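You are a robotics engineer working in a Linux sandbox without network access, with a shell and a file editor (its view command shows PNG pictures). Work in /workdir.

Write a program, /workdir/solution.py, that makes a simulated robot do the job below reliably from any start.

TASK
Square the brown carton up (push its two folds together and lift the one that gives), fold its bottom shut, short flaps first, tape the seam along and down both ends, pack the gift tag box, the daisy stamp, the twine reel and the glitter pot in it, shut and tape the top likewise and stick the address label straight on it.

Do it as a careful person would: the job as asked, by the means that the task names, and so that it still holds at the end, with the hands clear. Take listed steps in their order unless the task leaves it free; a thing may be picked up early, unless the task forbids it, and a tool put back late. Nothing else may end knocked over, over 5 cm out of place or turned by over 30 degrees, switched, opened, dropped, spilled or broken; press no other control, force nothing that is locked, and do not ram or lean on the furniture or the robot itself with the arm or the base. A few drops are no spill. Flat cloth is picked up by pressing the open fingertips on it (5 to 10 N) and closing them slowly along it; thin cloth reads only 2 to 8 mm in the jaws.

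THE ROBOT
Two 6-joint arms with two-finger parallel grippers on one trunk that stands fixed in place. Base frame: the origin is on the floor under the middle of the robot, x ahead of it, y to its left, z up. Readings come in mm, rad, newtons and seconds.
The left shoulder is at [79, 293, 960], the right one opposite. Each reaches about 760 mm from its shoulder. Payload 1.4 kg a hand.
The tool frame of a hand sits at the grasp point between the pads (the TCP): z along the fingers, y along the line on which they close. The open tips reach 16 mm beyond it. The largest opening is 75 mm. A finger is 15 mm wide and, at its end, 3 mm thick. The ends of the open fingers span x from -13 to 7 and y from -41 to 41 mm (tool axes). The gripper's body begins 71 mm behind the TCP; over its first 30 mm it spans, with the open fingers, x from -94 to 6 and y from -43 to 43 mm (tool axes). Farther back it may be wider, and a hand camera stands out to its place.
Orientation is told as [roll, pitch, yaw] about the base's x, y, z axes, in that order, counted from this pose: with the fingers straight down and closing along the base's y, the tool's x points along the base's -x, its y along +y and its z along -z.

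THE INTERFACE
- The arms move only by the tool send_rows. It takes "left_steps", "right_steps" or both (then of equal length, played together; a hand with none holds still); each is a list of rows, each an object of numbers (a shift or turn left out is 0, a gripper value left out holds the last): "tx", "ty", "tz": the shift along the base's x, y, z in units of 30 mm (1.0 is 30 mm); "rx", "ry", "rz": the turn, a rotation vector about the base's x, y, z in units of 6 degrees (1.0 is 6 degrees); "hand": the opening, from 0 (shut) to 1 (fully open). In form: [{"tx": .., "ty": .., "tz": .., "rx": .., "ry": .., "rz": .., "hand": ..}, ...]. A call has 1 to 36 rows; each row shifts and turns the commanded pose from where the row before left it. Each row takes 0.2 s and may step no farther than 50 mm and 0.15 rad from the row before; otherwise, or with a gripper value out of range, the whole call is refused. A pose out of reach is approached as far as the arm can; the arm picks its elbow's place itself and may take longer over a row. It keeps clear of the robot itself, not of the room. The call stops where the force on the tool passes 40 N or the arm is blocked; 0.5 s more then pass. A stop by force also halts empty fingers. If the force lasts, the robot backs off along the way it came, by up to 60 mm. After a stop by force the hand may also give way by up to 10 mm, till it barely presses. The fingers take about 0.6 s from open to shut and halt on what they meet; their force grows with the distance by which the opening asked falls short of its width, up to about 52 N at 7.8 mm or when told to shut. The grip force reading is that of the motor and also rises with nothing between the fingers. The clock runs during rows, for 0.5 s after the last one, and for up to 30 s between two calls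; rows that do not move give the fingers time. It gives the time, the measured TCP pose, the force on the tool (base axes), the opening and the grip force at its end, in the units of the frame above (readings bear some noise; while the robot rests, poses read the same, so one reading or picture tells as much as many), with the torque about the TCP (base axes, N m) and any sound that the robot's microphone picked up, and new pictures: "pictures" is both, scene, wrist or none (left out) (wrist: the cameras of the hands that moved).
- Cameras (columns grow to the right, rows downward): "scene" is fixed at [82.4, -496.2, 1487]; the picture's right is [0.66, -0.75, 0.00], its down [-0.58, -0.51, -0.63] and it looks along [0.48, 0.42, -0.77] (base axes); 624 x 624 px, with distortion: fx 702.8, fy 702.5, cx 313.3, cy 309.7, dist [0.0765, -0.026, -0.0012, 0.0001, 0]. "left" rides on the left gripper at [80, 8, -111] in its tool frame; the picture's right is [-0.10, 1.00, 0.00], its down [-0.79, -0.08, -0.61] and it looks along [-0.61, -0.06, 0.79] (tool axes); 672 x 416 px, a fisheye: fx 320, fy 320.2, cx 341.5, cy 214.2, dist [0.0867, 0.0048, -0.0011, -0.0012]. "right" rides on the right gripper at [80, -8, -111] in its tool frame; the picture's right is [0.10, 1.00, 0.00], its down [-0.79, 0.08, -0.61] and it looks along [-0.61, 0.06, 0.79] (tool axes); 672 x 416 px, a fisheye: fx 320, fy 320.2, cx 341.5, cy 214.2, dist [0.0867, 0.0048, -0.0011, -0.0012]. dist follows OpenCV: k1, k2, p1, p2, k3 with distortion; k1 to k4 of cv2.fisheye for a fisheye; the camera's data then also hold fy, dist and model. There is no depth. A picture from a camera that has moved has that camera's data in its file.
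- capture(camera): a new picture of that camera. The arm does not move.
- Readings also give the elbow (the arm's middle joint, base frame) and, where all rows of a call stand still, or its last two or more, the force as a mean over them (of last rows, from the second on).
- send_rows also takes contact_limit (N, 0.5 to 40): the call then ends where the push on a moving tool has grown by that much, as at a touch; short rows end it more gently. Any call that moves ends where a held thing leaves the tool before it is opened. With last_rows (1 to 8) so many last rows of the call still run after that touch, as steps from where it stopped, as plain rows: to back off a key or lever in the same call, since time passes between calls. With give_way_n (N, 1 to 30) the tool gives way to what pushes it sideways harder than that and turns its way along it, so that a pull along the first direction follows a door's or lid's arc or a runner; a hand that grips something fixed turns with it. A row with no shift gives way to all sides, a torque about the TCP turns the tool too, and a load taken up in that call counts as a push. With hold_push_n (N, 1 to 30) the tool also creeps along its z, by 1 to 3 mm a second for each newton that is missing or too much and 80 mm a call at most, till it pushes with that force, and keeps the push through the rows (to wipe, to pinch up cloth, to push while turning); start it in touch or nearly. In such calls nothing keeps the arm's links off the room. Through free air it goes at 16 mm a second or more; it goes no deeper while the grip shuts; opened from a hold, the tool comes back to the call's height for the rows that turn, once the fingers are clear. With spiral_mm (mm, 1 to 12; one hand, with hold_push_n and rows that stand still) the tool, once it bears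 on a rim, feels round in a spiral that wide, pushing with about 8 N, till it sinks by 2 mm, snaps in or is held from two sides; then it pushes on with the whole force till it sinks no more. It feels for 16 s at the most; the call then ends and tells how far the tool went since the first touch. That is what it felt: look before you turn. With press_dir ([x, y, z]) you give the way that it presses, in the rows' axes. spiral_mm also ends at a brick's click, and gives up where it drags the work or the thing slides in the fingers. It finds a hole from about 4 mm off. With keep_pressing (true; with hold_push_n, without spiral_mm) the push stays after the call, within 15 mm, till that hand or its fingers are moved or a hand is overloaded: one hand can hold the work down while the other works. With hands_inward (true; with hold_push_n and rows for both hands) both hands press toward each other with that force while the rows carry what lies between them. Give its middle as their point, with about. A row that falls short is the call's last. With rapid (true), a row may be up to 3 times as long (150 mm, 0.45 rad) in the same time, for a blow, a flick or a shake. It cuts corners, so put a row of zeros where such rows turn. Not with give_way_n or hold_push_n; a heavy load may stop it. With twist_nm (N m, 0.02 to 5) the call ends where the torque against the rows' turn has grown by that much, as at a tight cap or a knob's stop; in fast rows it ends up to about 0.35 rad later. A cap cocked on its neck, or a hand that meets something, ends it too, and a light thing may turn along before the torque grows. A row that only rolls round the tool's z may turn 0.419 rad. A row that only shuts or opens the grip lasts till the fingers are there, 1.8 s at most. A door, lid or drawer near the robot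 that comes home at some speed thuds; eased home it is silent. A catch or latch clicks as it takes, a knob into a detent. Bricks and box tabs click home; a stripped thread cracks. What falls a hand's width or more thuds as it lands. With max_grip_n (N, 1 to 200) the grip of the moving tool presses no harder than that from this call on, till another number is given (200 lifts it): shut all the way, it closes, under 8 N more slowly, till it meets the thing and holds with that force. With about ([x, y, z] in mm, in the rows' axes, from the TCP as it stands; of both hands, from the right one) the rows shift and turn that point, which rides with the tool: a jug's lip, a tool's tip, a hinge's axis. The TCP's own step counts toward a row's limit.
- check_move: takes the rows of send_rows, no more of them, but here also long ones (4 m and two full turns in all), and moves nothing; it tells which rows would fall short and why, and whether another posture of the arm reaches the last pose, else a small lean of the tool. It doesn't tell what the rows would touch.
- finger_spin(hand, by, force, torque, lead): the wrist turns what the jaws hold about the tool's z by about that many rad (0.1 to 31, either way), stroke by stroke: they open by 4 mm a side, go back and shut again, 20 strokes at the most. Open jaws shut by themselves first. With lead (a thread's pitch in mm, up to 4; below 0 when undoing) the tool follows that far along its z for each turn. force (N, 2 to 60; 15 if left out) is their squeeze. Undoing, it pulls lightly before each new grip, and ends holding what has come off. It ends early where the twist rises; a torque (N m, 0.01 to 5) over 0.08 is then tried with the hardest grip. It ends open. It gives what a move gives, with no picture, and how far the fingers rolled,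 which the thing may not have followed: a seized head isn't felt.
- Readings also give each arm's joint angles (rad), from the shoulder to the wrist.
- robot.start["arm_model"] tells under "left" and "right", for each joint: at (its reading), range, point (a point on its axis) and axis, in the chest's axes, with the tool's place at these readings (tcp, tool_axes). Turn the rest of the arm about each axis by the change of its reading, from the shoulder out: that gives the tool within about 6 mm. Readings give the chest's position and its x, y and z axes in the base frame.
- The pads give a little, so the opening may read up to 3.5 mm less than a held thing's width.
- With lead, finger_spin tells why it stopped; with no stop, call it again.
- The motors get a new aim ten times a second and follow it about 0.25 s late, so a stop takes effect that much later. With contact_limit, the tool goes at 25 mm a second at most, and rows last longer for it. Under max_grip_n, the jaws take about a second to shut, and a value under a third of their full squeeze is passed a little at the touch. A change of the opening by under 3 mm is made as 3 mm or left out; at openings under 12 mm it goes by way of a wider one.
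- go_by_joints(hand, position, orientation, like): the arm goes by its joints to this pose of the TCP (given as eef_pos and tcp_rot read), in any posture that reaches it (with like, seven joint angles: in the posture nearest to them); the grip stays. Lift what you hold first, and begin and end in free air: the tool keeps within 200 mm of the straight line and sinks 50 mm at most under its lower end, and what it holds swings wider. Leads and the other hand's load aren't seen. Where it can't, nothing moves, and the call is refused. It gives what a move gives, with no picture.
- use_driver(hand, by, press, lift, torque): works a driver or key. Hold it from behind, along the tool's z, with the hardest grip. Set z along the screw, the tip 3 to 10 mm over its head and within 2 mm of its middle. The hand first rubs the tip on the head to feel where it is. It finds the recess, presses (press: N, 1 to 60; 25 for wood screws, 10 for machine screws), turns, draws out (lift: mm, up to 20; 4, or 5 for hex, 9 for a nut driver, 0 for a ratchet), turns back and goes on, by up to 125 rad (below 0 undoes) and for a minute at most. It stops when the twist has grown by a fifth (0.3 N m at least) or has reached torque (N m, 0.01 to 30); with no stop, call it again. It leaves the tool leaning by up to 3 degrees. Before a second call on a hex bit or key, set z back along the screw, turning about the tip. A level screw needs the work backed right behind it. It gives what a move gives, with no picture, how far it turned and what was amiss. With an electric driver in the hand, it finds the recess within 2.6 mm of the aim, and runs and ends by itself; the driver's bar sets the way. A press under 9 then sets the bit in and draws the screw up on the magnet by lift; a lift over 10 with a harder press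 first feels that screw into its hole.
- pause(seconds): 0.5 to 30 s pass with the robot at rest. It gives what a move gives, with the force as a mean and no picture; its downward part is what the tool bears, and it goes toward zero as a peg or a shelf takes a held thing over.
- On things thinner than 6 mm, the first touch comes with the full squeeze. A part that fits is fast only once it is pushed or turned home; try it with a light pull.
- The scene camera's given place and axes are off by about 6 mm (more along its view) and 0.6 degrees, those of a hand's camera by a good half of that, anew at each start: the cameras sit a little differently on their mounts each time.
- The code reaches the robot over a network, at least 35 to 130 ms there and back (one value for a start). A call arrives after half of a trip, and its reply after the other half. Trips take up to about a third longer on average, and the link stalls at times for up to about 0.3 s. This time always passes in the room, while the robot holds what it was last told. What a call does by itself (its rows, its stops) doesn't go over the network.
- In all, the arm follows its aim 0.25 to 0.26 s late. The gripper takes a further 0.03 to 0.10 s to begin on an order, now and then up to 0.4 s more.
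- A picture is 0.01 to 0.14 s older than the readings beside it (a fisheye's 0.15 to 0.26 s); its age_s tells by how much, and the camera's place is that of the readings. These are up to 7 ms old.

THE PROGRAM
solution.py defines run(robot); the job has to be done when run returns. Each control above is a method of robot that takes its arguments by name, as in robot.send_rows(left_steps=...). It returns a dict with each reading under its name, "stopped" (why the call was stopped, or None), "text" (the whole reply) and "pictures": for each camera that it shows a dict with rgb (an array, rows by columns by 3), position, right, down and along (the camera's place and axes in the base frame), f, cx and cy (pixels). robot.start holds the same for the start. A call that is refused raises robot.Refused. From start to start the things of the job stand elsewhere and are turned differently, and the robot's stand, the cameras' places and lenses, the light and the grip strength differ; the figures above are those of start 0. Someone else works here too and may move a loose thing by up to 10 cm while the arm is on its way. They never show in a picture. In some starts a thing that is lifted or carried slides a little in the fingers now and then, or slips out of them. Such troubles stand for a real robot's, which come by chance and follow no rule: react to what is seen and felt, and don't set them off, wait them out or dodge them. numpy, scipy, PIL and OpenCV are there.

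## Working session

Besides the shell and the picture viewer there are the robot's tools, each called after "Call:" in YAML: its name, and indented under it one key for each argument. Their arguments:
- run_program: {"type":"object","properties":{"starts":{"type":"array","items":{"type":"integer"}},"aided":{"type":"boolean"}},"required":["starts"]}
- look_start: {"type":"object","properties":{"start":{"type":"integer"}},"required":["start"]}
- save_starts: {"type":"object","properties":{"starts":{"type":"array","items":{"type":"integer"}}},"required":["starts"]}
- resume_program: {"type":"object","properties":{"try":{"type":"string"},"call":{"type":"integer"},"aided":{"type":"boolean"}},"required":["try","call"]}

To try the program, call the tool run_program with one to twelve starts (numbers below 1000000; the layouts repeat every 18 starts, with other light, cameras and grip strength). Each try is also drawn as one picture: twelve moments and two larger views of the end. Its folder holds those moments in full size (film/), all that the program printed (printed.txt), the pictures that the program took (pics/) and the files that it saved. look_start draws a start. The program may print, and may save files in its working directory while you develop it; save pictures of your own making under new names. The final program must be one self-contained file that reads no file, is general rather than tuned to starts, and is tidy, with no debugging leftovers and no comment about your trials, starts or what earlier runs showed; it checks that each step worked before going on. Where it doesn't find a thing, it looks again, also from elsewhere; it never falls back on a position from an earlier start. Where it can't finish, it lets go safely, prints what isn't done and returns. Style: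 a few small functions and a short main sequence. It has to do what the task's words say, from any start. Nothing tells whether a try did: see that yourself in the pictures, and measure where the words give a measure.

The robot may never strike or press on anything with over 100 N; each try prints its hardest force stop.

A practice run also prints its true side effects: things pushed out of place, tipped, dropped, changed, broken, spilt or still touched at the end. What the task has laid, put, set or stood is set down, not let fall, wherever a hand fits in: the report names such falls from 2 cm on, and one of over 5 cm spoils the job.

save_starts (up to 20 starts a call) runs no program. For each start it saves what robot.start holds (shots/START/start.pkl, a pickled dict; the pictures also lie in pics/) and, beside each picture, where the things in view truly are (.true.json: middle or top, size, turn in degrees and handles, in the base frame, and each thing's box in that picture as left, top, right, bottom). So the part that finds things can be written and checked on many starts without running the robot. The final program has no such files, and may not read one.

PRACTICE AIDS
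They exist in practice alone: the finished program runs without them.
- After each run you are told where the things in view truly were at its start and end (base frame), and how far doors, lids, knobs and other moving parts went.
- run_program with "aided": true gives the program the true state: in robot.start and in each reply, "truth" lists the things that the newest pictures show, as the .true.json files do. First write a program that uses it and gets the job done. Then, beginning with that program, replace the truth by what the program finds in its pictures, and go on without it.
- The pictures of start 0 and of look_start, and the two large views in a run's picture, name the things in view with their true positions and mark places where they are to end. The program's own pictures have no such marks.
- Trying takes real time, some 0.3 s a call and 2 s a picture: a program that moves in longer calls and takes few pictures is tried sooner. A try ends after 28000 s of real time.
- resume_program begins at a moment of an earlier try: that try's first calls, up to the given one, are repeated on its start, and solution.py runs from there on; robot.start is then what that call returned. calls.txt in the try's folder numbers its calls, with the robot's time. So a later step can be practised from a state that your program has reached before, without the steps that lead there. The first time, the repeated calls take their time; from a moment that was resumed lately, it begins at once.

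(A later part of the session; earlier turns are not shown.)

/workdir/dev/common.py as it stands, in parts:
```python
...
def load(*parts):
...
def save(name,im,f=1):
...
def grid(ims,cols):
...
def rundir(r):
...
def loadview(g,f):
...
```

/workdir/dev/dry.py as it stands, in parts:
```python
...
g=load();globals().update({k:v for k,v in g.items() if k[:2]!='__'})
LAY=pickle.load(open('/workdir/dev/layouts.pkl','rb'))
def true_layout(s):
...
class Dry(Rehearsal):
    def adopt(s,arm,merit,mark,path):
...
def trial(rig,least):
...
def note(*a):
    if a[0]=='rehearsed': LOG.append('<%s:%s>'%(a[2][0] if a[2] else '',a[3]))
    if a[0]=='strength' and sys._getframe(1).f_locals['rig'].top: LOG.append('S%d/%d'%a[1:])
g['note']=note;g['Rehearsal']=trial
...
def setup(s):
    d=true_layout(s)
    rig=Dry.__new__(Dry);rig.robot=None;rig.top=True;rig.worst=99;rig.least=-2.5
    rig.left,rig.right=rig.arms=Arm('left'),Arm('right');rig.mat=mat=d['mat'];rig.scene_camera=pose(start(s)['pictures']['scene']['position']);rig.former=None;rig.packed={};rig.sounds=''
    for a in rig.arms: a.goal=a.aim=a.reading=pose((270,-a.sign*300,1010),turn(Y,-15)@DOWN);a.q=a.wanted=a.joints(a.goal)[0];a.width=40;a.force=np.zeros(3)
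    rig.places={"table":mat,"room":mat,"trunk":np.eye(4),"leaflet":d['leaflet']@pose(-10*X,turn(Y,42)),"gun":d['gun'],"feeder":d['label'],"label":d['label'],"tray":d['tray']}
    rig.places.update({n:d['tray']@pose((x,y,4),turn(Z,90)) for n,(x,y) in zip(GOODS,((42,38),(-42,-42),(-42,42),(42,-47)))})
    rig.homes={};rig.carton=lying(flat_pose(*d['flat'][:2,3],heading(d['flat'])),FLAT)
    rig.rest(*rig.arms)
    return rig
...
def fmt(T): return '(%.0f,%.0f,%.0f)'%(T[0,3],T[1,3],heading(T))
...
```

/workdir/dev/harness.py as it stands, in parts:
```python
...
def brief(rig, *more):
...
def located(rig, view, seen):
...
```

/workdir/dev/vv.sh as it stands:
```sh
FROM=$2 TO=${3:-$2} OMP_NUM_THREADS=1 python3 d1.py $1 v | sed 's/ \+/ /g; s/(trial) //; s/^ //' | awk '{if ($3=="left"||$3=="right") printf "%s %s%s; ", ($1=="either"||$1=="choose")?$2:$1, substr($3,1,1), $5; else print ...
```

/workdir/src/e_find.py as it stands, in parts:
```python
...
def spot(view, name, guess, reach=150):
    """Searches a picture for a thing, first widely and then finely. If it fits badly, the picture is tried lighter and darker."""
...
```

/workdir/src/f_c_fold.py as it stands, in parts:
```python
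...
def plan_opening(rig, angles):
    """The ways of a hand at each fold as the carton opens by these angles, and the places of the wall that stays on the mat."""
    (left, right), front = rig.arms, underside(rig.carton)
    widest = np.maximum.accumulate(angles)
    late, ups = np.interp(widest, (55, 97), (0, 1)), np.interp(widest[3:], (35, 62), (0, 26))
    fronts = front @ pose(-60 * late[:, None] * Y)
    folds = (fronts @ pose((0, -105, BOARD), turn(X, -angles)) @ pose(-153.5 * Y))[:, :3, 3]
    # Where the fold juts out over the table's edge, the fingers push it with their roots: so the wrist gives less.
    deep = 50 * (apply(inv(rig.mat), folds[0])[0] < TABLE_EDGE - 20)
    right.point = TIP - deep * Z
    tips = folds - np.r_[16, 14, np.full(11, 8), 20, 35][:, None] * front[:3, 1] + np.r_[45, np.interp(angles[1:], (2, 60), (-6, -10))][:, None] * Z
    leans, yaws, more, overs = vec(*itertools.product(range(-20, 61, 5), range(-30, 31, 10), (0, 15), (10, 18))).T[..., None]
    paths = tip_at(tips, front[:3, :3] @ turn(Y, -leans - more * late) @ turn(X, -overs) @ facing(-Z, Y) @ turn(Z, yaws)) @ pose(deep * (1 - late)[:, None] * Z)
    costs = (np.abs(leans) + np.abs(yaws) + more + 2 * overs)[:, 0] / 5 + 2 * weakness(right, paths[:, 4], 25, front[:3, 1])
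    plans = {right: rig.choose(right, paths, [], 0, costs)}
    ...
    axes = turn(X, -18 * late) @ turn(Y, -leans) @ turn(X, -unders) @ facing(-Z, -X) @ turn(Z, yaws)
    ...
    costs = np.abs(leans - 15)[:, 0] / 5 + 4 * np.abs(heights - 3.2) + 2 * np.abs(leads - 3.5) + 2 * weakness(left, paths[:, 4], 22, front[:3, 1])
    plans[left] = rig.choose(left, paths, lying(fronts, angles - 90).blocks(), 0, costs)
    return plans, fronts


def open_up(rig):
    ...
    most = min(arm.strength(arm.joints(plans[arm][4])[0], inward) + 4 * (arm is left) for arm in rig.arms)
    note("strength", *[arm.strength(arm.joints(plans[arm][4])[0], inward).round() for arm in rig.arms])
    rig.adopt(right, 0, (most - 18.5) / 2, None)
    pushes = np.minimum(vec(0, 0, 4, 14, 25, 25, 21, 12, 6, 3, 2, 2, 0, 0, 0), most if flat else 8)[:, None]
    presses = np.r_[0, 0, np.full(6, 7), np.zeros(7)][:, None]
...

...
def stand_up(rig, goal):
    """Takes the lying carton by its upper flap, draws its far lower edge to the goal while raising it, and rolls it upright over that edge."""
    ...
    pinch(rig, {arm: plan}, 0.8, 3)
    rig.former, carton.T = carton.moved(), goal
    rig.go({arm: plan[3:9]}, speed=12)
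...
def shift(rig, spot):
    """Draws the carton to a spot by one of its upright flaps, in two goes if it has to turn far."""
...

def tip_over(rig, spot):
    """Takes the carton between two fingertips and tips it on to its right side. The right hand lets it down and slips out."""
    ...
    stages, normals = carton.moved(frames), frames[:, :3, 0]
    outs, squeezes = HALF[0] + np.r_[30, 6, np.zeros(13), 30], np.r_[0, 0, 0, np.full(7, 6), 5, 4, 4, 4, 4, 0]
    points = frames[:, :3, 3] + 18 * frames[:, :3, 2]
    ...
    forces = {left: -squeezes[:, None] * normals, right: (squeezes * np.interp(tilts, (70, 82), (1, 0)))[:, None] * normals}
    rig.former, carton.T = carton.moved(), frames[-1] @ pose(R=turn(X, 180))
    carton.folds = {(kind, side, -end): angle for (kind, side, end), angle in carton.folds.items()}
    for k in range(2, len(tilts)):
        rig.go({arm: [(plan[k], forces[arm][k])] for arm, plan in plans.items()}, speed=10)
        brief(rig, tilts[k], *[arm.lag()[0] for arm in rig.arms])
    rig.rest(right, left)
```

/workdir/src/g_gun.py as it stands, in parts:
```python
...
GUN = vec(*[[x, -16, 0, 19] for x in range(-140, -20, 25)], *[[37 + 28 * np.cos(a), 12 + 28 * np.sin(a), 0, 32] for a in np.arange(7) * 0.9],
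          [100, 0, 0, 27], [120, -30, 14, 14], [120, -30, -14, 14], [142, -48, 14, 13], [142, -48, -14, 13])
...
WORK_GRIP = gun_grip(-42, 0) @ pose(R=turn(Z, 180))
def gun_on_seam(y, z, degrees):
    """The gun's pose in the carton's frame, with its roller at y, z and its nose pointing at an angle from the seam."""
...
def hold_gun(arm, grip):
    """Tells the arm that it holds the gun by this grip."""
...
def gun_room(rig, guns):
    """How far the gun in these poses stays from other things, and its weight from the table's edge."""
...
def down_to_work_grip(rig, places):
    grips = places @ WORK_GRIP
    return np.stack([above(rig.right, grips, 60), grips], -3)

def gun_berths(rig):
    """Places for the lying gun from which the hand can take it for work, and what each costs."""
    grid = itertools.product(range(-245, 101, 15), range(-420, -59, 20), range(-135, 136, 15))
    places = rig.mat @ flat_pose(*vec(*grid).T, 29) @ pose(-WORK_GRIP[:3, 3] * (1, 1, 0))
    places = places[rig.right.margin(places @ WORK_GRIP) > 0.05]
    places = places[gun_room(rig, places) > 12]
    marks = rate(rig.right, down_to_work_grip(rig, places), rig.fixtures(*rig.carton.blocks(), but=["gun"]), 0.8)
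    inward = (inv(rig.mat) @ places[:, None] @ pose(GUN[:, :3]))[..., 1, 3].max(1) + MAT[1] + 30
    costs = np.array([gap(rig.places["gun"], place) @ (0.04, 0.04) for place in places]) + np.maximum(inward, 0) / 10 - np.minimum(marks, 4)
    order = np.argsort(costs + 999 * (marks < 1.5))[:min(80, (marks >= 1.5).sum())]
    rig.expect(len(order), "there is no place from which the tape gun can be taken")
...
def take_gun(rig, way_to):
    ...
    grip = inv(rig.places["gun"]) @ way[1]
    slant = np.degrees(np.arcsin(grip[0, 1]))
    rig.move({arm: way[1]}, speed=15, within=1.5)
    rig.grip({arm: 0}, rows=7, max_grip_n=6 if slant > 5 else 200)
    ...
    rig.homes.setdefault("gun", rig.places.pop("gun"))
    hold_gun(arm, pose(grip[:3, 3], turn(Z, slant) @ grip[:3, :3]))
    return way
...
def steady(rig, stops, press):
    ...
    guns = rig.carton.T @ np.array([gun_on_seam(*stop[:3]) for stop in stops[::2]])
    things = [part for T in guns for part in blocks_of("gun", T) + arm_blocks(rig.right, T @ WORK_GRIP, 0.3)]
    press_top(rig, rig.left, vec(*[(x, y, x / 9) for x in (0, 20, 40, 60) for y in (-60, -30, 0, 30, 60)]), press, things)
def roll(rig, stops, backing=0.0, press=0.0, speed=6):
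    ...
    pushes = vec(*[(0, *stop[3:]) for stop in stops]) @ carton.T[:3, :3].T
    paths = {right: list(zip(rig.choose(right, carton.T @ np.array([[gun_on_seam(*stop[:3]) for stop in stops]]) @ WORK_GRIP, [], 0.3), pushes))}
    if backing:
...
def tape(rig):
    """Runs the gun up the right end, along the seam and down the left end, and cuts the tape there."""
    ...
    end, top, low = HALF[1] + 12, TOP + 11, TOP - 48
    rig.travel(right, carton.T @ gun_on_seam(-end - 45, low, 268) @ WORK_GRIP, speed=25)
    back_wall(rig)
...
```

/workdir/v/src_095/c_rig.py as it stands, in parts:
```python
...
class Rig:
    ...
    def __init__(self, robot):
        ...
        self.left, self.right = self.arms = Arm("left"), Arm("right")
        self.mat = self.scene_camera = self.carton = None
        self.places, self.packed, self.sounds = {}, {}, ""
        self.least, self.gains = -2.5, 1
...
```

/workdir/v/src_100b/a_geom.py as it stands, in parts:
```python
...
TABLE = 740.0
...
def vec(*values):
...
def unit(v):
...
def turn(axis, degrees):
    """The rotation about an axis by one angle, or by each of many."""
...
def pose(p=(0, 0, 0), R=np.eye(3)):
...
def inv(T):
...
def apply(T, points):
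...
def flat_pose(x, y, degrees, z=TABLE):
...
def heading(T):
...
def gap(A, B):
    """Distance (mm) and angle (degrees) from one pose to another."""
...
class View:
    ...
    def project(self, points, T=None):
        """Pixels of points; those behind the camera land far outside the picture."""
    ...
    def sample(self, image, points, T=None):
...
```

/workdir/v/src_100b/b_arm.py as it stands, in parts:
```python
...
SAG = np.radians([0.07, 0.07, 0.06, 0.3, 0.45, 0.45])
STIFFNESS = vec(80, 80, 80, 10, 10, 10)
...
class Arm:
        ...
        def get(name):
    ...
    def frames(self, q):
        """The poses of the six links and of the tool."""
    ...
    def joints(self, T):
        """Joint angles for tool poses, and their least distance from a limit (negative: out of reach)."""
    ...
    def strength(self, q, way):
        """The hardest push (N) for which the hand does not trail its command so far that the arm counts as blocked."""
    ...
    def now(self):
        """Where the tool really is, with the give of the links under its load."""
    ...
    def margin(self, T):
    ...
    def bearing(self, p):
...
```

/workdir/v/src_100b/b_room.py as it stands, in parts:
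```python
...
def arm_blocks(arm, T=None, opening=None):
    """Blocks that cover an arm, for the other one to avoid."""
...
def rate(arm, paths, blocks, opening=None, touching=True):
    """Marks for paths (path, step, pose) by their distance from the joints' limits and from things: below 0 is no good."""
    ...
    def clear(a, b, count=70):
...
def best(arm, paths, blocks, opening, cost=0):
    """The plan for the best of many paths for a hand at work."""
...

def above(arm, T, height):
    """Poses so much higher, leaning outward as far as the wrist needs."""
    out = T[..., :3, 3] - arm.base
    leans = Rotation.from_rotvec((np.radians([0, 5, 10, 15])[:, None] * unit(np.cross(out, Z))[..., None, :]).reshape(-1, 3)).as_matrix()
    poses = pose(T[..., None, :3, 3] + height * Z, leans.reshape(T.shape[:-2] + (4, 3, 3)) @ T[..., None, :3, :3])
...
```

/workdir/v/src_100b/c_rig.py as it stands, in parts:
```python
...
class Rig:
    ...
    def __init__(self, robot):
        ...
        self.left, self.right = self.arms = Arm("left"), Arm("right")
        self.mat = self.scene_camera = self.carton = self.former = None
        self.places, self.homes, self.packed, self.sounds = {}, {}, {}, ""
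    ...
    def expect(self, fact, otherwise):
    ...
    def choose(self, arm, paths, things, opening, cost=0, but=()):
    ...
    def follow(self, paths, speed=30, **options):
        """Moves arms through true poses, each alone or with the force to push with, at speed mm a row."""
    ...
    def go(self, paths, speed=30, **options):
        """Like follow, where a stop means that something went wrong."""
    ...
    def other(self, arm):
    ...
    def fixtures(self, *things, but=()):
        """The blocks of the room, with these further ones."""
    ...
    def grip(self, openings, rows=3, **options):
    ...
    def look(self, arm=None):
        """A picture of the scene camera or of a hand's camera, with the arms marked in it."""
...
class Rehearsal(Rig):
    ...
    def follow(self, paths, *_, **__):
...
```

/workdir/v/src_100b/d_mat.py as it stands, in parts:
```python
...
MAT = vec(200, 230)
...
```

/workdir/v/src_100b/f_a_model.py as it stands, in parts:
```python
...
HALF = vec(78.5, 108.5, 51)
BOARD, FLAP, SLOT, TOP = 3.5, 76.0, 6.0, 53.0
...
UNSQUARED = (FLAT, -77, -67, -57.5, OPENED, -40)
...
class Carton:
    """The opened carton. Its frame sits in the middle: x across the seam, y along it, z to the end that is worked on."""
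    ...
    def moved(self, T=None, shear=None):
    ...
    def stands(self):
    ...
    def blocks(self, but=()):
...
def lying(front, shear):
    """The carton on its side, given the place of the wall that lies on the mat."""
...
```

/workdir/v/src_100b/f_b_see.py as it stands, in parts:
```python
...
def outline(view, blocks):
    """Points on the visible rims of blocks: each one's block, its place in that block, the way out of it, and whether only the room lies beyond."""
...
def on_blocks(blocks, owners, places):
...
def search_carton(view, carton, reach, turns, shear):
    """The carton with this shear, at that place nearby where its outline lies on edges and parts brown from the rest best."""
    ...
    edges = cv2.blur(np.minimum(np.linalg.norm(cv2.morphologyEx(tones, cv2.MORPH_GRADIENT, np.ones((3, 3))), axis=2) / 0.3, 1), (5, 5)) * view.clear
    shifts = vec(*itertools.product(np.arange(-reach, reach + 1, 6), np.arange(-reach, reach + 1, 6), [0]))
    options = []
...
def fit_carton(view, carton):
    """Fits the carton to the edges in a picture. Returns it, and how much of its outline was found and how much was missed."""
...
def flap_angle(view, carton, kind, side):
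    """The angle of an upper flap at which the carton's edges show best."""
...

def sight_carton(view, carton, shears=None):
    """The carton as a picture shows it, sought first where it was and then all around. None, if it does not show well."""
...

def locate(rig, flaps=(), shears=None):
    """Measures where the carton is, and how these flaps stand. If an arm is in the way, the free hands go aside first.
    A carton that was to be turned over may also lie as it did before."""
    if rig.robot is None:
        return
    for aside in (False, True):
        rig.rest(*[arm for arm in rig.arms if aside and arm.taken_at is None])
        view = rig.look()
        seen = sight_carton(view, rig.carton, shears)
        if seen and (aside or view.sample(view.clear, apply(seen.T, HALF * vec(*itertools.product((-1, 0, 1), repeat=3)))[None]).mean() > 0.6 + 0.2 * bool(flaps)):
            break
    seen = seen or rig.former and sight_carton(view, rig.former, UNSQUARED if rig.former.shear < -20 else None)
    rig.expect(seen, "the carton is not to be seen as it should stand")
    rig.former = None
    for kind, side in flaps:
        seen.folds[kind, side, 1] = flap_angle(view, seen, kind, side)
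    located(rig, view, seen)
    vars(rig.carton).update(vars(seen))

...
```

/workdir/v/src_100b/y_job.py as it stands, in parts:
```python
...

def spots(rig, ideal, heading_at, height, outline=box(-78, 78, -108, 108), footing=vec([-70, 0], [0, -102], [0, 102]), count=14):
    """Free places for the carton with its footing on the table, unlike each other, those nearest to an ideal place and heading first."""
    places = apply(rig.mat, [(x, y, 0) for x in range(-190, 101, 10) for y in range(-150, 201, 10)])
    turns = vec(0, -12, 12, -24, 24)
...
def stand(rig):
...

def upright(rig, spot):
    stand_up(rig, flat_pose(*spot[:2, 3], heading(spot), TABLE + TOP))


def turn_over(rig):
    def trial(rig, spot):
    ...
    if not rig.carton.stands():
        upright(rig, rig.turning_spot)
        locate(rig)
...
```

```bash
cd /workdir; cat > /tmp/e3.py <<'E'
import sys; sys.path.insert(0,'/workdir/dev'); from ed import *
f='f_c_fold.py'
sub(f,'''    plans[left] = rig.choose(left, paths, lying(fronts, angles - 90).blocks(), 0, costs)
''','''    merit, mark, path = best(left, paths, rig.fixtures(*lying(fronts, angles - 90).blocks()), 0, costs)
    plans[left] = rig.adopt(left, merit, min(mark, np.interp(merit - mark, (70, 90), (-1.4, 0.2)) if mark > 0 else mark - 1.4), path)
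''')
sub(f,'''    rig.adopt(right, 0, (most - 18.5) / 2, None)
''','''    rig.adopt(right, 0, (most - 21) / 4, None)
''')
sub(f,'''    note("strength", *[arm.strength(arm.joints(plans[arm][4])[0], inward).round() for arm in rig.arms])
''','''    note("strength", *[arm.strength(arm.joints(plans[arm][4])[0], inward).round() for arm in rig.arms], *[(fronts[0, :3, :3].T @ plans[arm][4][:3, :3])[1, k] for arm, k in ((left, 0), (right, 2))])
''')
E
python3 /tmp/e3.py; cd dev; sed -i "s|LOG.append('S%d/%d'%a\[1:\])|LOG.append('S%d/%d,%.2f,%.2f'%a[1:])|" dry.py; time FROM=2 TO=2 OMP_NUM_THREADS=1 python3 d1.py all | sort -n
```

```text
0 |2erect <0:0.2> r6 l0 S21/26,-0.26,-0.17 r1  cpu2
1 |2erect <11:-0.4> r8 <1:-0.4> r6 l-0! S16/21,-0.14,-0.31 r-0!  cpu17
2 |2erect <0:0.2> r2 l0 S24/28,-0.15,-0.17 r2  cpu3
3 |2erect <1:0.2> r7 <0:0.2> r6 l0 S24/24,-0.28,-0.17 r1  cpu3
4 |2erect <1:0.2> r7 <0:0.2> r6 l0 S22/22,-0.14,-0.17 r0  cpu3
5 |2erect <13:-0.1> l6 <1:-0.1> r6 l0 S29/21,-0.28,-0.17 r-0!  cpu15
6 |2erect <0:0.2> r1 l0 S19/22,-0.14,-0.31 r0  cpu2
7 |2erect <1:0.2> r8 <0:0.2> r6 l0 S21/22,-0.14,-0.17 r0  cpu4
8 |2erect <1:0.2> r6 l0 S19/21,-0.14,-0.17 r-0!  cpu9
9 |2erect <1:0.2> r8 <0:0.2> r6 l0 S22/24,-0.14,-0.17 r1  cpu4
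10 |2erect <1:0.2> r8 <0:0.2> r2 l0 S22/23,-0.14,-0.31 r1  cpu8
11 |2erect <2:0.2> r7 <0:0.2> r6 l0 S24/24,-0.28,-0.17 r1  cpu7
12 |2erect <12:0.2> r8 <0:0.2> r4 l0 S22/26,-0.14,-0.31 r1 t25 cpu25
13 |2erect <3:0.2> l6 <0:0.2> r4 l0 S29/22,-0.28,-0.17 r0  cpu7
14 |2erect <13:-0.1> l5 <1:-0.1> r6 l0 S29/21,-0.28,-0.17 r-0!  cpu19
15 |2erect <1:0.2> r7 <0:0.2> r5 l0 S21/23,-0.28,-0.31 r0  cpu14
16 |2erect <0:0.2> r6 l0 S18/23,-0.30,-0.31 r0  cpu6
17 |2erect <0:0.2> r6 l0 S18/22,-0.30,-0.31 r0  cpu2
real	1m19.449s
user	2m31.788s
sys	0m1.649s
```

```bash
cd /workdir; cat > /tmp/e4.py <<'E'
import sys; sys.path.insert(0,'/workdir/dev'); from ed import *
f='f_b_see.py'
sub(f,"    shifts = vec(*itertools.product(np.arange(-reach, reach + 1, 6), np.arange(-reach, reach + 1, 6), [0]))",
      "    shifts = vec(*itertools.product(*[np.arange(-reach, reach + 1, max(reach / 22, 6))] * 2, [0]))")
fn(f,'sight_carton','''
def sight_carton(view, carton, shears=None, others=(), widths=2):
    """The carton as a picture shows it, sought first where it was and then ever farther, also as one of the others. None, if it does not show well."""
    fits, guesses = [], [(carton, shear) for shear in shears or [carton.shear]]
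    guesses += [(other, shear) for other in others for shear in (UNSQUARED if other.shear < -20 else [other.shear])]
    for reach, turns, doubt in ((18, (-6, 0, 6), 0), (114, range(-36, 37, 6), 25), (220, range(-72, 73, 9), 35))[:widths]:
        fits += [(*fit_carton(view, search_carton(view, guess, reach, turns, shear)), doubt, guess) for guess, shear in guesses if doubt or guess is carton]
        fitted, found, missed, _, guess = max(fits, key=lambda fit: fit[1] - fit[2] - fit[3] - 2 * abs(fit[0].shear - fit[4].shear))
        note("  fit", reach, [(round(f[0].shear), *f[1:3]) for f in fits])
        if found > 50 + 4 * missed:
            break
    return guess.moved(fitted.T, fitted.shear) if found > 45 + 1.4 * missed else None
''')
fn(f,'locate','''
def locate(rig, flaps=(), shears=None):
    """Measures where the carton is, and how these flaps stand. If an arm is in the way, the free hands go aside first."""
    if rig.robot is None:
        return
    for aside in (False, True):
        rig.rest(*[arm for arm in rig.arms if aside and arm.taken_at is None])
        view = rig.look()
        seen = sight_carton(view, rig.carton, shears, rig.or_else, 2 + aside)
        if seen and (aside or view.sample(view.clear, apply(seen.T, HALF * vec(*itertools.product((-1, 0, 1), repeat=3)))[None]).mean() > 0.6 + 0.2 * bool(flaps)):
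            break
    rig.expect(seen, "the carton is not to be seen as it should stand")
    rig.or_else = []
    for kind, side in flaps:
        seen.folds[kind, side, 1] = flap_angle(view, seen, kind, side)
    located(rig, view, seen)
    vars(rig.carton).update(vars(seen))
''')
f='c_rig.py'
sub(f,'self.mat = self.scene_camera = self.carton = self.former = None','self.mat = self.scene_camera = self.carton = None\n        self.or_else = []  # Other ways in which the carton may have come to lie.')
fn(f,'work','''
    def work(self, paths, speed=10, within=5, most=7, helper=None, across=False):
        """Follows paths of (pose, push) against a resistance. Each push but the helper's is mended by up to so many newtons
        as its hand lags, or as it lags across the push."""
        extras = {arm: np.zeros(3) for arm in paths}
        for goals in zip(*paths.values()):
            for attempt in range(3):
                stopped = self.follow({arm: [(T, push + extras[arm])] for arm, (T, push) in zip(paths, goals)}, speed)
                self.expect(attempt < 2 or not stopped, f"a hand was stopped at work: {stopped}")
                lags = {arm: arm.lag(unit(push) if across else 0 * push) for arm, (_, push) in zip(paths, goals) if arm is not helper}
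                for arm, (_, more) in lags.items():
                    extra = extras[arm] + (0.5 if across else 0.8) * more
                    extras[arm] = extra / max(np.linalg.norm(extra) / most, 1) * (not stopped)
                if not stopped and all(np.linalg.norm(short) < within for short, _ in lags.values()):
                    break
            brief(self, *[x for arm in paths for x in (arm.side[0], arm.lag()[0], arm.push)])
''')
fn('b_arm.py','lag','''
    def lag(self, but=np.zeros(3)):
        """How far the working point is short of its goal, and the further push that would take it there, but for their parts along a direction."""
        levers, rest = self.levers(self.q, self.point), np.eye(3) - np.outer(but, but)
        short = rest @ (apply(self.goal, self.point) - apply(self.now(), self.point))
        return short, rest @ np.linalg.solve(levers.T * (1 / STIFFNESS + SAG) @ levers / 1000 + np.eye(3), short)
''')
f='f_c_fold.py'
sub(f,'rig.former, carton.T = carton.moved(), goal','rig.or_else, carton.T = [carton.moved()], goal')
sub(f,'np.r_[0, 0, 0, np.full(7, 6), 5, 4, 4, 4, 4, 0]','np.r_[0, 0, 0, np.full(8, 3.5), 4, 4, 4, 4, 0]')
sub(f,'''    rig.former, carton.T = carton.moved(), frames[-1] @ pose(R=turn(X, 180))
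    carton.folds = {(kind, side, -end): angle for (kind, side, end), angle in carton.folds.items()}
    for k in range(2, len(tilts)):
        rig.go({arm: [(plan[k], forces[arm][k])] for arm, plan in plans.items()}, speed=10)
        brief(rig, tilts[k], *[arm.lag()[0] for arm in rig.arms])
''','''    paths = {arm: list(zip(plan, forces[arm])) for arm, plan in plans.items()}
    rig.carton = Carton(frames[-1] @ pose(R=turn(X, 180)), carton.shear, {(kind, side, -end): angle for (kind, side, end), angle in carton.folds.items()})
    rig.or_else = [carton, rig.carton.moved(on_bottom(spot))]
    rig.work({arm: path[3:11] for arm, path in paths.items()}, within=9, most=4, across=True)
    for k in range(11, len(tilts)):
        rig.go({arm: [path[k]] for arm, path in paths.items()}, speed=10)
        brief(rig, tilts[k], *[arm.lag()[0] for arm in rig.arms])
''')
sub(f,'def tip_over(rig, spot):','''def on_bottom(spot):
    return flat_pose(*spot[:2, 3], heading(spot), TABLE + TOP)


def tip_over(rig, spot):''')
f='y_job.py'
sub(f,'''def upright(rig, spot):
    stand_up(rig, flat_pose(*spot[:2, 3], heading(spot), TABLE + TOP))


''','')
sub(f,'        upright(rig, spot)','        stand_up(rig, on_bottom(spot))')
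sub(f,'        upright(rig, rig.turning_spot)','        stand_up(rig, on_bottom(rig.turning_spot))')
E
python3 /tmp/e4.py; grep -n former src/* dev/dry.py dev/harness.py; sed -i 's/rig.former=None/rig.or_else=[]/' dev/dry.py; ls runs/100_start{2,9,12}/v_0[45]* | tr '\n' ' '
```

```text
dev/dry.py:41:    rig.left,rig.right=rig.arms=Arm('left'),Arm('right');rig.mat=mat=d['mat'];rig.scene_camera=pose(start(s)['pictures']['scene']['position']);rig.former=None;rig.packed={};rig.sounds=''
runs/100_start12/v_0414_pressed.pkl runs/100_start12/v_0418_carton.pkl runs/100_start12/v_0419_carton.pkl runs/100_start12/v_0425_find_gun.pkl runs/100_start12/v_0448_wall.pkl runs/100_start12/v_0450_carton.pkl runs/100_start12/v_0469_corner.pkl runs/100_start12/v_0476_along.pkl runs/100_start12/v_0477_carton.pkl runs/100_start12/v_0496_down.pkl runs/100_start12/v_0502_cut.pkl runs/100_start12/v_0513_carton.pkl runs/100_start12/v_0515_carton.pkl runs/100_start12/v_0541_carton.pkl runs/100_start12/v_0548_trouble.pkl runs/100_start12/v_0557_trouble.pkl runs/100_start12/v_0566_trouble.pkl runs/100_start2/v_0401_carton.pkl runs/100_start2/v_0403_carton.pkl runs/100_start2/v_0430_carton.pkl runs/100_start2/v_0439_trouble.pkl runs/100_start2/v_0446_carton.pkl runs/100_start2/v_0452_trouble.pkl runs/100_start2/v_0461_trouble.pkl runs/100_start9/v_0406_carton.pkl runs/100_start9/v_0408_carton.pkl runs/100_start9/v_0436_trouble.pkl runs/100_start9/v_0445_trouble.pkl runs/100_start9/v_0454_trouble.pkl runs/100_start9/v_0463_trouble.pkl 
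```

```bash
cd /workdir/dev; cat > t81.py <<'E'
from common import *
import time
g=load();globals().update({k:v for k,v in g.items() if k[:2]!='__'})
N=[];g['note']=lambda *a:N.append(a)
ims=[]
for run,b,fs in (('100:2','0403_carton',('0430_carton','0439_trouble','0461_trouble')),('100:9','0408_carton',('0436_trouble','0463_trouble')),('100:12','0515_carton',('0541_carton','0548_trouble','0566_trouble')),('100:3','0544_carton',('0572_carton',))):
    d=rundir(run); before=pickle.load(open(d+f'/v_{b}.pkl','rb'))['seen']
    c0=pickle.load(open(d+f'/v_{fs[0]}.pkl','rb'))['carton']
    spot=flat_pose(*c0.T[:2,3],np.degrees(np.arctan2(c0.T[1,1],c0.T[0,1]))+90)
    for f in fs:
        v=loadview(g,d+f'/v_{f}.pkl'); t=time.time(); N.clear()
        s=sight_carton(v,c0,None,[before,c0.moved(on_bottom(spot))],3)
        c=v.info['truth'].get('brown carton')
        print(run,f,c and (c['centre'],c['tilt']),s and (s.T[:3,3].round(),s.stands(),s.folds['long',1,1]),N[-1][1:],'%.1f s'%(time.time()-t))
        im=v.rgb.copy()
        if s:
            bl=s.blocks(); o,p,_,_=outline(v,bl)
            for q in v.project(on_blocks(bl,o,p)): cv2.circle(im,tuple(map(int,q)),1,(255,0,255),-1)
        ims.append(cv2.resize(im[150:,100:],None,fx=0.75,fy=0.75,interpolation=cv2.INTER_AREA))
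save('a',grid(ims,3))
E
OMP_NUM_THREADS=1 python3 t81.py
```

```text
100:2 0430_carton ([398.0, -259.0, 866.0], 90) (array([ 413., -180.,  867.]), np.True_, 90) (114, [(0, np.int64(98), np.int64(155)), (1, np.int64(167), np.int64(51)), (-4, np.int64(230), np.int64(18)), (-5, np.int64(166), np.int64(36))]) 6.1 s
100:2 0439_trouble ([392.0, -293.0, 866.0], 90) (array([ 409., -215.,  867.]), np.True_, 90) (114, [(-1, np.int64(72), np.int64(160)), (0, np.int64(74), np.int64(145)), (-4, np.int64(223), np.int64(16)), (-5, np.int64(158), np.int64(37))]) 5.9 s
100:2 0461_trouble ([390.0, -329.0, 866.0], 90) (array([ 406., -251.,  867.]), np.True_, 90) (114, [(-2, np.int64(90), np.int64(175)), (0, np.int64(87), np.int64(173)), (-4, np.int64(218), np.int64(30)), (-7, np.int64(62), np.int64(150))]) 5.8 s
100:9 0436_trouble None (array([ 373., -287.,  818.]), np.False_, 0.0) (220, [(-2, np.int64(39), np.int64(209)), (-9, np.int64(87), np.int64(120)), (0, np.int64(75), np.int64(169)), (-5, np.int64(40), np.int64(165)), (1, np.int64(177), np.int64(53)), (1, np.int64(107), np.int64(138)), (5, np.int64(126), np.int64(94))]) 12.1 s
100:9 0463_trouble None (array([ 373., -287.,  818.]), np.False_, 0.0) (220, [(-3, np.int64(38), np.int64(210)), (-9, np.int64(87), np.int64(120)), (0, np.int64(74), np.int64(170)), (-5, np.int64(42), np.int64(164)), (1, np.int64(177), np.int64(53)), (1, np.int64(109), np.int64(136)), (6, np.int64(127), np.int64(94))]) 12.3 s
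100:12 0541_carton ([329.0, -7.0, 792.0], 90) (array([347., -86., 793.]), np.True_, 0.0) (114, [(-3, np.int64(44), np.int64(199)), (-1, np.int64(147), np.int64(72)), (1, np.int64(162), np.int64(39)), (0, np.int64(171), np.int64(12))]) 5.5 s
100:12 0548_trouble ([335.0, -72.0, 792.0], 90) (array([ 346., -151.,  793.]), np.True_, 0.0) (114, [(-1, np.int64(81), np.int64(148)), (0, np.int64(102), np.int64(91)), (0, np.int64(215), np.int64(41)), (0, np.int64(197), np.int64(9))]) 5.3 s
100:12 0566_trouble ([335.0, -72.0, 792.0], 90) (array([ 346., -151.,  793.]), np.True_, 0.0) (114, [(-1, np.int64(81), np.int64(159)), (0, np.int64(104), np.int64(89)), (-1, np.int64(202), np.int64(46)), (0, np.int64(194), np.int64(11))]) 5.6 s
100:3 0572_carton ([477.0, -137.0, 742.0], 0) (array([ 488., -138.,  818.]), np.False_, 0.0) (18, [(2, np.int64(254), np.int64(32))]) 0.9 s
```

View /workdir/v/a.png

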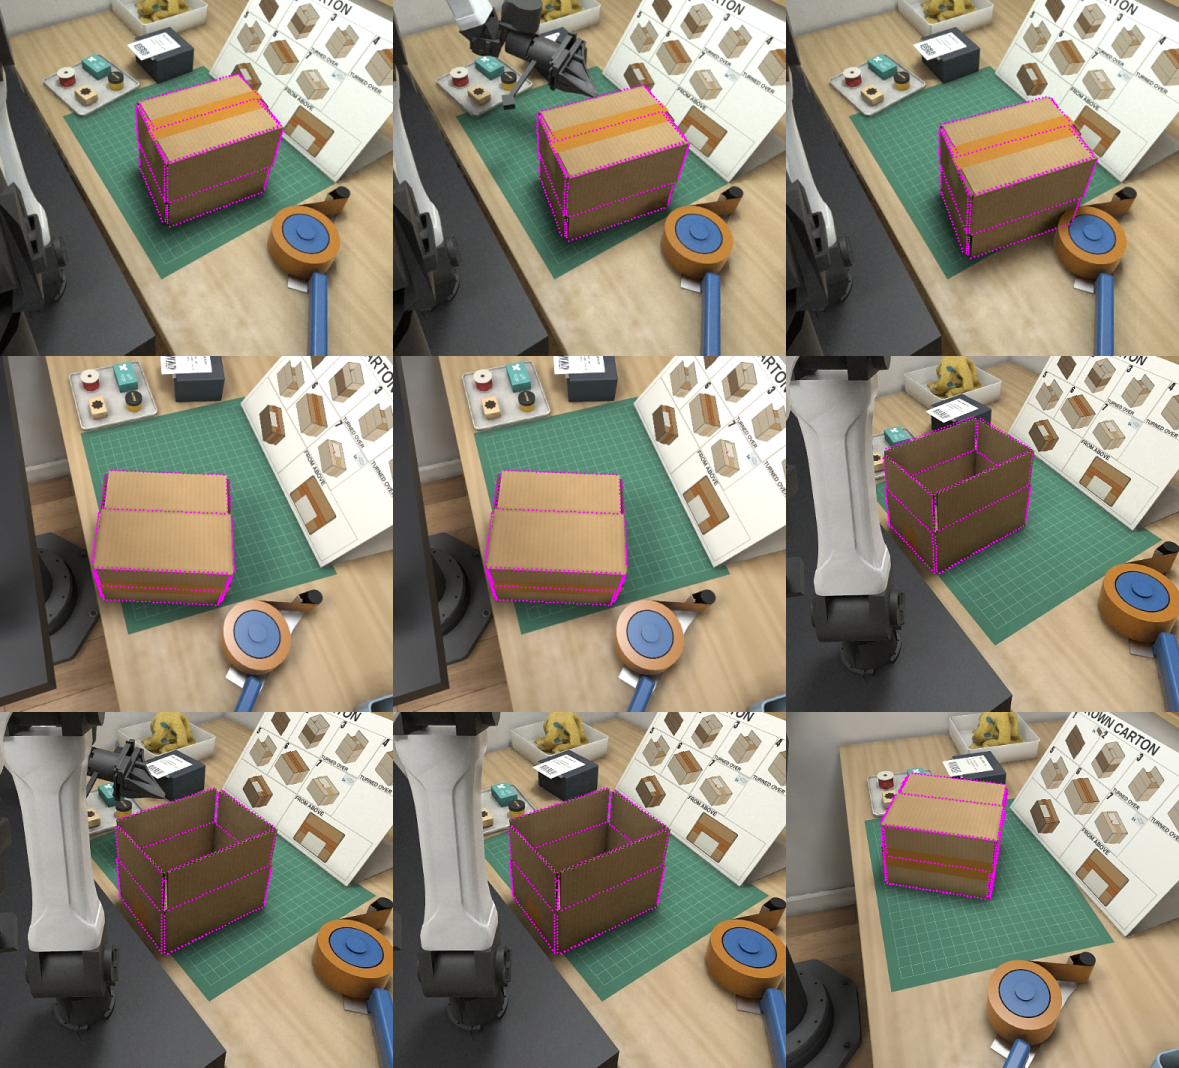

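```bash
cd /workdir/dev; time FROM=2 TO=5 OMP_NUM_THREADS=1 python3 d1.py 5,13 ; time W=420 ./vv.sh 5 6 | cut -c1-330 | head -40
```

```text
13 |2erect <3:0.2> l6 <0:0.2> r4 l0 S29/22,-0.28,-0.17 r0  |3stand <0:4.6> l5  |4square_up <2:4.2> l5 r4 (532,-11,19) |5fold_shorts <0:0.6> l8 l1 l9 r3 l1 r11 l3  cpu18
5 |2erect <13:-0.1> l6 <1:-0.1> r6 l0 S29/21,-0.28,-0.17 r-0!  |3stand <0:4.3> l4  |4square_up <12:1.5> l4 r1 (566,31,35) |5fold_shorts <0:0.5> l6 l1 l9 r3 l1 r11 l3  cpu32
fold the bottom's long flaps; hold l3.3; hold r4.4; hold l10.4; hold r4.4; hold l10.4; hold l3.3; hold l10.3; hold l3.3; hold l10.2; hold l3.3; hold r4.4; hold l10.4; hold l3.3; hold l10.3; hold l3.3; hold l3.3; hold l10.7; hold l3.3; hold l10.8; hold l3.3; hold l10.3; hold l3.3; hold l3.3; hold l10.2; hold l3.3; hold l10.2; hol
real	0m33.136s
user	0m50.656s
sys	0m0.339s

real	0m24.509s
user	0m24.323s
sys	0m0.142s
```

```bash
cd /workdir/dev; cat > t82.py <<'E'
from dry import *
for s in (5,13):
    rig=setup(s); vars(rig).update(pickle.load(open(f'/tmp/dry_{s}_6.pkl','rb')))
    M=inv(rig.mat)
    print(s,'mat',fmt(rig.mat),'bases',[apply(M,a.base)[:2].round() for a in rig.arms],'gun',fmt(M@rig.places['gun']),'carton',fmt(M@rig.carton.T),'tray',fmt(M@rig.places['tray']),'feeder',fmt(M@rig.places['feeder']),'leaflet',fmt(M@rig.places['leaflet']))
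    sp=spots(rig, (455, -120), lambda place: rig.right.bearing(place) + 27, rig.carton.T[2, 3] - TABLE, count=30)
    print(' '.join(fmt(M@T) for T in sp))
    c=rig.carton; rig.carton=c.moved(pose(999*Z)@c.T)
    p,cost=gun_berths(rig); print('berths',len(p),' '.join(fmt(M@T@WORK_GRIP@pose(R=turn(Z,0)))[:-1]+'|%.0f)'%heading(M@T) for T in p[:40]))
E
OMP_NUM_THREADS=1 python3 t82.py
```

```text
5 mat (588,236,45) bases [array([-330.,  418.]), array([-753.,   -8.])] gun (-30,-345,3) carton (-150,20,-46) tray (-116,334,-11) feeder (68,308,-4) leaflet (181,-2,11)
(-160,-150,14) (-160,-110,17) (-160,-70,21) (-130,-130,16) (-160,-150,26) (-160,-150,2) (-160,-30,25) (-130,-90,20) (-160,-110,5) (-160,-110,29) (-170,-70,33) (-130,-50,23) (-160,-70,9) (-100,-150,15) (-100,-110,18) (-160,10,29) (-130,-130,4) (-130,-130,28) (-100,-70,22) (-130,-10,27) (-160,-150,-10) (-160,-150,38) (-160,-30,13) (-160,-30,37) (-130,-90,8) (-130,-90,32) (-160,-110,-7) (-160,-110,41) (-170,50,33) (-70,-130,17)
berths 5 (-230,-120,-75|-75) (-230,-100,-75|-75) (-230,-80,-75|-75) (-230,-60,-75|-75) (-215,-60,60|60)
13 mat (545,202,45) bases [array([-272.,  414.]), array([-698.,   -9.])] gun (45,-346,4) carton (-140,20,-51) tray (-90,327,-18) feeder (89,325,-9) leaflet (157,-34,-8)
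(-160,-150,12) (-160,-110,16) (-160,-70,21) (-130,-130,15) (-160,-150,24) (-160,-150,0) (-130,-90,19) (-160,-110,28) (-160,-110,4) (-160,-30,25) (-100,-150,14) (-170,-70,32) (-130,-50,23) (-100,-110,17) (-160,-70,9) (-130,-130,3) (-130,-130,27) (-160,-150,-12) (-160,-150,36) (-100,-70,21) (-160,10,29) (-130,-90,7) (-130,-90,31) (-160,-110,-8) (-160,-110,40) (-130,-10,27) (-70,-130,16) (-160,-30,13) (-160,-30,37) (-100,-150,26)
berths 71 (-245,-300,30|30) (-230,-260,45|45) (-230,-240,45|45) (-215,-240,45|45) (-215,-220,45|45) (-230,-220,45|45) (-200,-200,45|45) (-215,-200,45|45) (-230,-200,45|45) (-185,-180,45|45) (-200,-180,45|45) (-215,-180,45|45) (-230,-180,45|45) (-215,-220,60|60) (-215,-200,60|60) (-185,-160,-90|-90) (-185,-140,-90|-90) (-215,-180,60|60) (-200,-160,45|45) (-215,-160,45|45) (-200,-180,60|60) (-230,-160,45|45) (-170,-120,-75|-75) (-185,-120,-90|-90) (-185,-120,-75|-75) (-200,-120,-75|-75) (-215,-160,60|60) (-170,-100,-75|-75) (-215,-120,-75|-75) (-200,-160,60|60) (-185,-100,-75|-75) (-230,-120,-75|-75) (-200,-100,-75|-75) (-185,-100,-90|-90) (-215,-100,-75|-75) (-230,-100,-75|-75) (-200,-140,60|60) (-185,-140,60|60) (-170,-80,-75|-75) (-215,-140,60|60)
```

```bash
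cd /workdir/dev; cat > t83.py <<'E'
from dry import *
s=int(sys.argv[1])
rig=setup(s); vars(rig).update(pickle.load(open(f'/tmp/dry_{s}_6.pkl','rb')))
M=inv(rig.mat); c=rig.carton; z=c.T[2,3]-TABLE
for x in (-160,-130,-100,-70):
  for y in (0,40,80,120):
    out=[]
    for off in (5,17,29):
        p=apply(rig.mat,(x,y,0)); T=flat_pose(*p[:2],rig.right.bearing(p)+off,TABLE+z)
        t=trial(rig,-99); t.carton.T=T
        try: n=len(gun_berths(t)[0])
        except Trouble: n=0
        t=trial(rig,-9); t.carton.T=T; del t.places['gun']; t.carton.folds['long',1,1]=t.carton.folds['long',-1,1]=52
        t.right.goal=T@gun_on_seam(-165,5,268)@WORK_GRIP; hold_gun(t.right,WORK_GRIP)
        try: tape(t); w='%.1f'%t.worst
        except Trouble as e: w=str(e)[4:9]+'%.0f'%t.worst
        out.append('%d:b%d t%s'%(off,n,w))
    print(x,y,' | '.join(out),flush=True)
E
time OMP_NUM_THREADS=1 python3 t83.py 5
```

```text
-160 0 5:b0 t-7.5 | 17:b0 t2.3 | 29:b0 t4.2
-160 40 5:b0 tleft -12 | 17:b0 t4.1 | 29:b0 t3.6
-160 80 5:b0 tleft -23 | 17:b0 t-1.6 | 29:b0 t4.0
-160 120 5:b1 tleft -36 | 17:b2 tleft -17 | 29:b2 t2.5
-130 0 5:b0 tleft -18 | 17:b0 t3.2 | 29:b0 tright-53
-130 40 5:b0 tleft -15 | 17:b0 t3.5 | 29:b0 tright-54
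-130 80 5:b0 tleft -26 | 17:b0 t-2.3 | 29:b1 tright-56
-130 120 5:b2 tleft -37 | 17:b2 tleft -20 | 29:b3 tright-60
-100 0 5:b0 tleft -22 | 17:b0 t-0.6 | 29:b0 tright-69
-100 40 5:b0 tleft -19 | 17:b0 t3.0 | 29:b1 tright-70
-100 80 5:b0 tleft -24 | 17:b1 t-5.3 | 29:b3 tright-72
-100 120 5:b2 tleft -31 | 17:b4 tleft -19 | 29:b4 tright-76
-70 0 5:b0 tleft -26 | 17:b0 tright-61 | 29:b1 tright-86
-70 40 5:b0 tleft -22 | 17:b2 tright-62 | 29:b3 tright-86
-70 80 5:b2 tleft -22 | 17:b4 tright-64 | 29:b4 tright-89
-70 120 5:b4 tleft -26 | 17:b4 tright-67 | 29:b4 tright-92
real	1m48.042s
user	1m47.310s
sys	0m0.676s
```

```bash
cd /workdir; cat > /tmp/e5.py <<'E'
import sys; sys.path.insert(0,'/workdir/dev'); from ed import *
sub('b_room.py','''def above(arm, T, height):
    """Poses so much higher, leaning outward as far as the wrist needs."""''','''def above(arm, T, height, most=15):
    """Poses so much higher, leaning outward as far as the arm needs, up to so many degrees."""''')
sub('b_room.py','np.radians([0, 5, 10, 15])[:, None]','np.radians(np.linspace(0, most, 4))[:, None]')
f='g_gun.py'
sub(f,'''    grips = places @ WORK_GRIP
''','''    grips = above(rig.right, places @ WORK_GRIP, 0, 6)
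''')
sub(f,'''    places = places[rig.right.margin(places @ WORK_GRIP) > 0.05]
    places = places[gun_room(rig, places) > 12]
''','''    places = places[rig.right.margin(places @ WORK_GRIP) > -0.3]
    places = places[gun_room(rig, places) > 12]
''')
sub(f,'''    marks = rate(rig.right, down_to_work_grip(rig, places), rig.fixtures(*rig.carton.blocks(), but=["gun"]), 0.8)
    inward = (inv(rig.mat) @ places[:, None] @ pose(GUN[:, :3]))[..., 1, 3].max(1) + MAT[1] + 30
    costs = np.array([gap(rig.places["gun"], place) @ (0.04, 0.04) for place in places]) + np.maximum(inward, 0) / 10 - np.minimum(marks, 4)
''','''    ways = down_to_work_grip(rig, places)
    marks = rate(rig.right, ways, rig.fixtures(*rig.carton.blocks(), but=["gun"]), 0.8)
    inward = (inv(rig.mat) @ places[:, None] @ pose(GUN[:, :3]))[..., 1, 3].max(1) + MAT[1] + 30
    costs = np.array([gap(rig.places["gun"], place) @ (0.04, 0.04) for place in places]) + np.maximum(inward, 0) / 10 - np.minimum(marks, 4)
    costs += 60 * np.linalg.norm(ways[:, 1, :2, 2], axis=1)
''')
sub(f,'range(-245, 101, 15), range(-420, -59, 20), range(-135, 136, 15))','range(-260, 101, 15), range(-420, -59, 20), range(-135, 136, 15))')
sub(f,'''    slant = np.degrees(np.arcsin(grip[0, 1]))
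''','''    askew = np.cross(grip[:3, 1], Y * np.sign(grip[1, 1]))
    slant = np.degrees(np.arcsin(abs(askew[2])))
''')
sub(f,'''    hold_gun(arm, pose(grip[:3, 3], turn(Z, slant) @ grip[:3, :3]))''','''    hold_gun(arm, pose(grip[:3, 3], Rotation.from_rotvec(np.arcsin(askew)).as_matrix() @ grip[:3, :3]))''')
sub(f,'arm_blocks(rig.right, T @ WORK_GRIP, 0.3)','arm_blocks(rig.right, T @ rig.right.grip, 0.3)')
sub(f,'for stop in stops]]) @ WORK_GRIP, [], 0.3)','for stop in stops]]) @ right.grip, [], 0.3)')
sub(f,'268) @ WORK_GRIP','268) @ right.grip',2)
f='y_job.py'
sub(f,'count=14):','count=14, rightmost=-150):')
sub(f,'for y in range(-150, 201, 10)])','for y in range(rightmost, 201, 10)])')
sub(f,'count=30)','count=24, rightmost=-30)')
E
python3 /tmp/e5.py; cd dev; time FROM=6 OMP_NUM_THREADS=1 python3 d1.py 5,13
```

```text
5 |6fold_longs TROUBLE there is no place where the hands can do the work cpu24
13 |6fold_longs TROUBLE there is no place where the hands can do the work cpu28
real	0m28.660s
user	0m52.238s
sys	0m0.562s
```

```bash
cd /workdir/dev; cat > t84.py <<'E'
from dry import *
s=int(sys.argv[1])
rig=setup(s); vars(rig).update(pickle.load(open(f'/tmp/dry_{s}_6.pkl','rb')))
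M=inv(rig.mat); c=rig.carton; z=c.T[2,3]-TABLE
sp=spots(rig, (455, -120), lambda place: rig.right.bearing(place) + 27, z, count=24,rightmost=-30)
for T in sp[:int(sys.argv[2])]:
    t=trial(rig,-2.5); out=[]
    try:
        for f in (lambda r:shift(r,T),ready_gun,fold_both_longs,run_tape):
            t.worst=99; f(t); out.append('%.1f'%t.worst+(fmt(M@t.places['gun'])*(f is ready_gun)))
    except Trouble as e: out.append('%s %.0f '%(e,t.worst)+'/'.join(x.name for x in traceback.extract_tb(e.__traceback__)[1:]))
    print(fmt(M@T),' | '.join(out),flush=True)
E
time OMP_NUM_THREADS=1 python3 t84.py 5 10 & OMP_NUM_THREADS=1 python3 t84.py 13 10 > /tmp/o13; wait; cat /tmp/o13
```

```text
(-160,-30,25) 4.4 | there is no place from which the tape gun can be taken 99 ready_gun/gun_berths/expect
(-160,10,29) 4.3 | there is no place from which the tape gun can be taken 99 ready_gun/gun_berths/expect
(-120,-30,25) 3.3 | there is no place from which the tape gun can be taken 99 ready_gun/gun_berths/expect
(-160,-30,37) 3.3 | there is no place from which the tape gun can be taken 99 ready_gun/gun_berths/expect
(-160,-30,13) 3.3 | there is no place from which the tape gun can be taken 99 ready_gun/gun_berths/expect
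(-170,50,33) 4.8 | there is no place from which the tape gun can be taken 99 ready_gun/gun_berths/expect
(-120,10,29) 3.3 | there is no place from which the tape gun can be taken 99 ready_gun/gun_berths/expect
(-160,10,41) 3.3 | there is no place from which the tape gun can be taken 99 ready_gun/gun_berths/expect
(-160,10,17) 7.7 | there is no place from which the tape gun can be taken 99 ready_gun/gun_berths/expect
(-80,-30,25) 3.3 | there is no place from which the tape gun can be taken 99 ready_gun/gun_berths/expect
(-160,-30,25) 9.3 | the right hand cannot get at its work -58 ready_gun/swing_gun/take_gun/reach_for/way_to/choose/adopt/adopt/adopt
(-120,-30,25) 9.2 | the right hand cannot get at its work -58 ready_gun/swing_gun/take_gun/reach_for/way_to/choose/adopt/adopt/adopt
(-160,10,29) 9.3 | the right hand cannot get at its work -58 ready_gun/swing_gun/take_gun/reach_for/way_to/choose/adopt/adopt/adopt
(-160,-30,13) 9.7 | the right hand cannot get at its work -58 ready_gun/swing_gun/take_gun/reach_for/way_to/choose/adopt/adopt/adopt
(-160,-30,37) 7.5 | the right hand cannot get at its work -58 ready_gun/swing_gun/take_gun/reach_for/way_to/choose/adopt/adopt/adopt
(-120,10,29) 9.2 | the right hand cannot get at its work -58 ready_gun/swing_gun/take_gun/reach_for/way_to/choose/adopt/adopt/adopt
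(-170,50,33) 9.3 | the right hand cannot get at its work -58 ready_gun/swing_gun/take_gun/reach_for/way_to/choose/adopt/adopt/adopt
(-80,-30,25) 9.1 | the right hand cannot get at its work -58 ready_gun/swing_gun/take_gun/reach_for/way_to/choose/adopt/adopt/adopt
(-120,-30,13) 9.7 | the right hand cannot get at its work -58 ready_gun/swing_gun/take_gun/reach_for/way_to/choose/adopt/adopt/adopt
(-120,-30,37) 7.3 | the right hand cannot get at its work -58 ready_gun/swing_gun/take_gun/reach_for/way_to/choose/adopt/adopt/adopt
real	0m9.404s
user	0m9.214s
sys	0m0.135s
```

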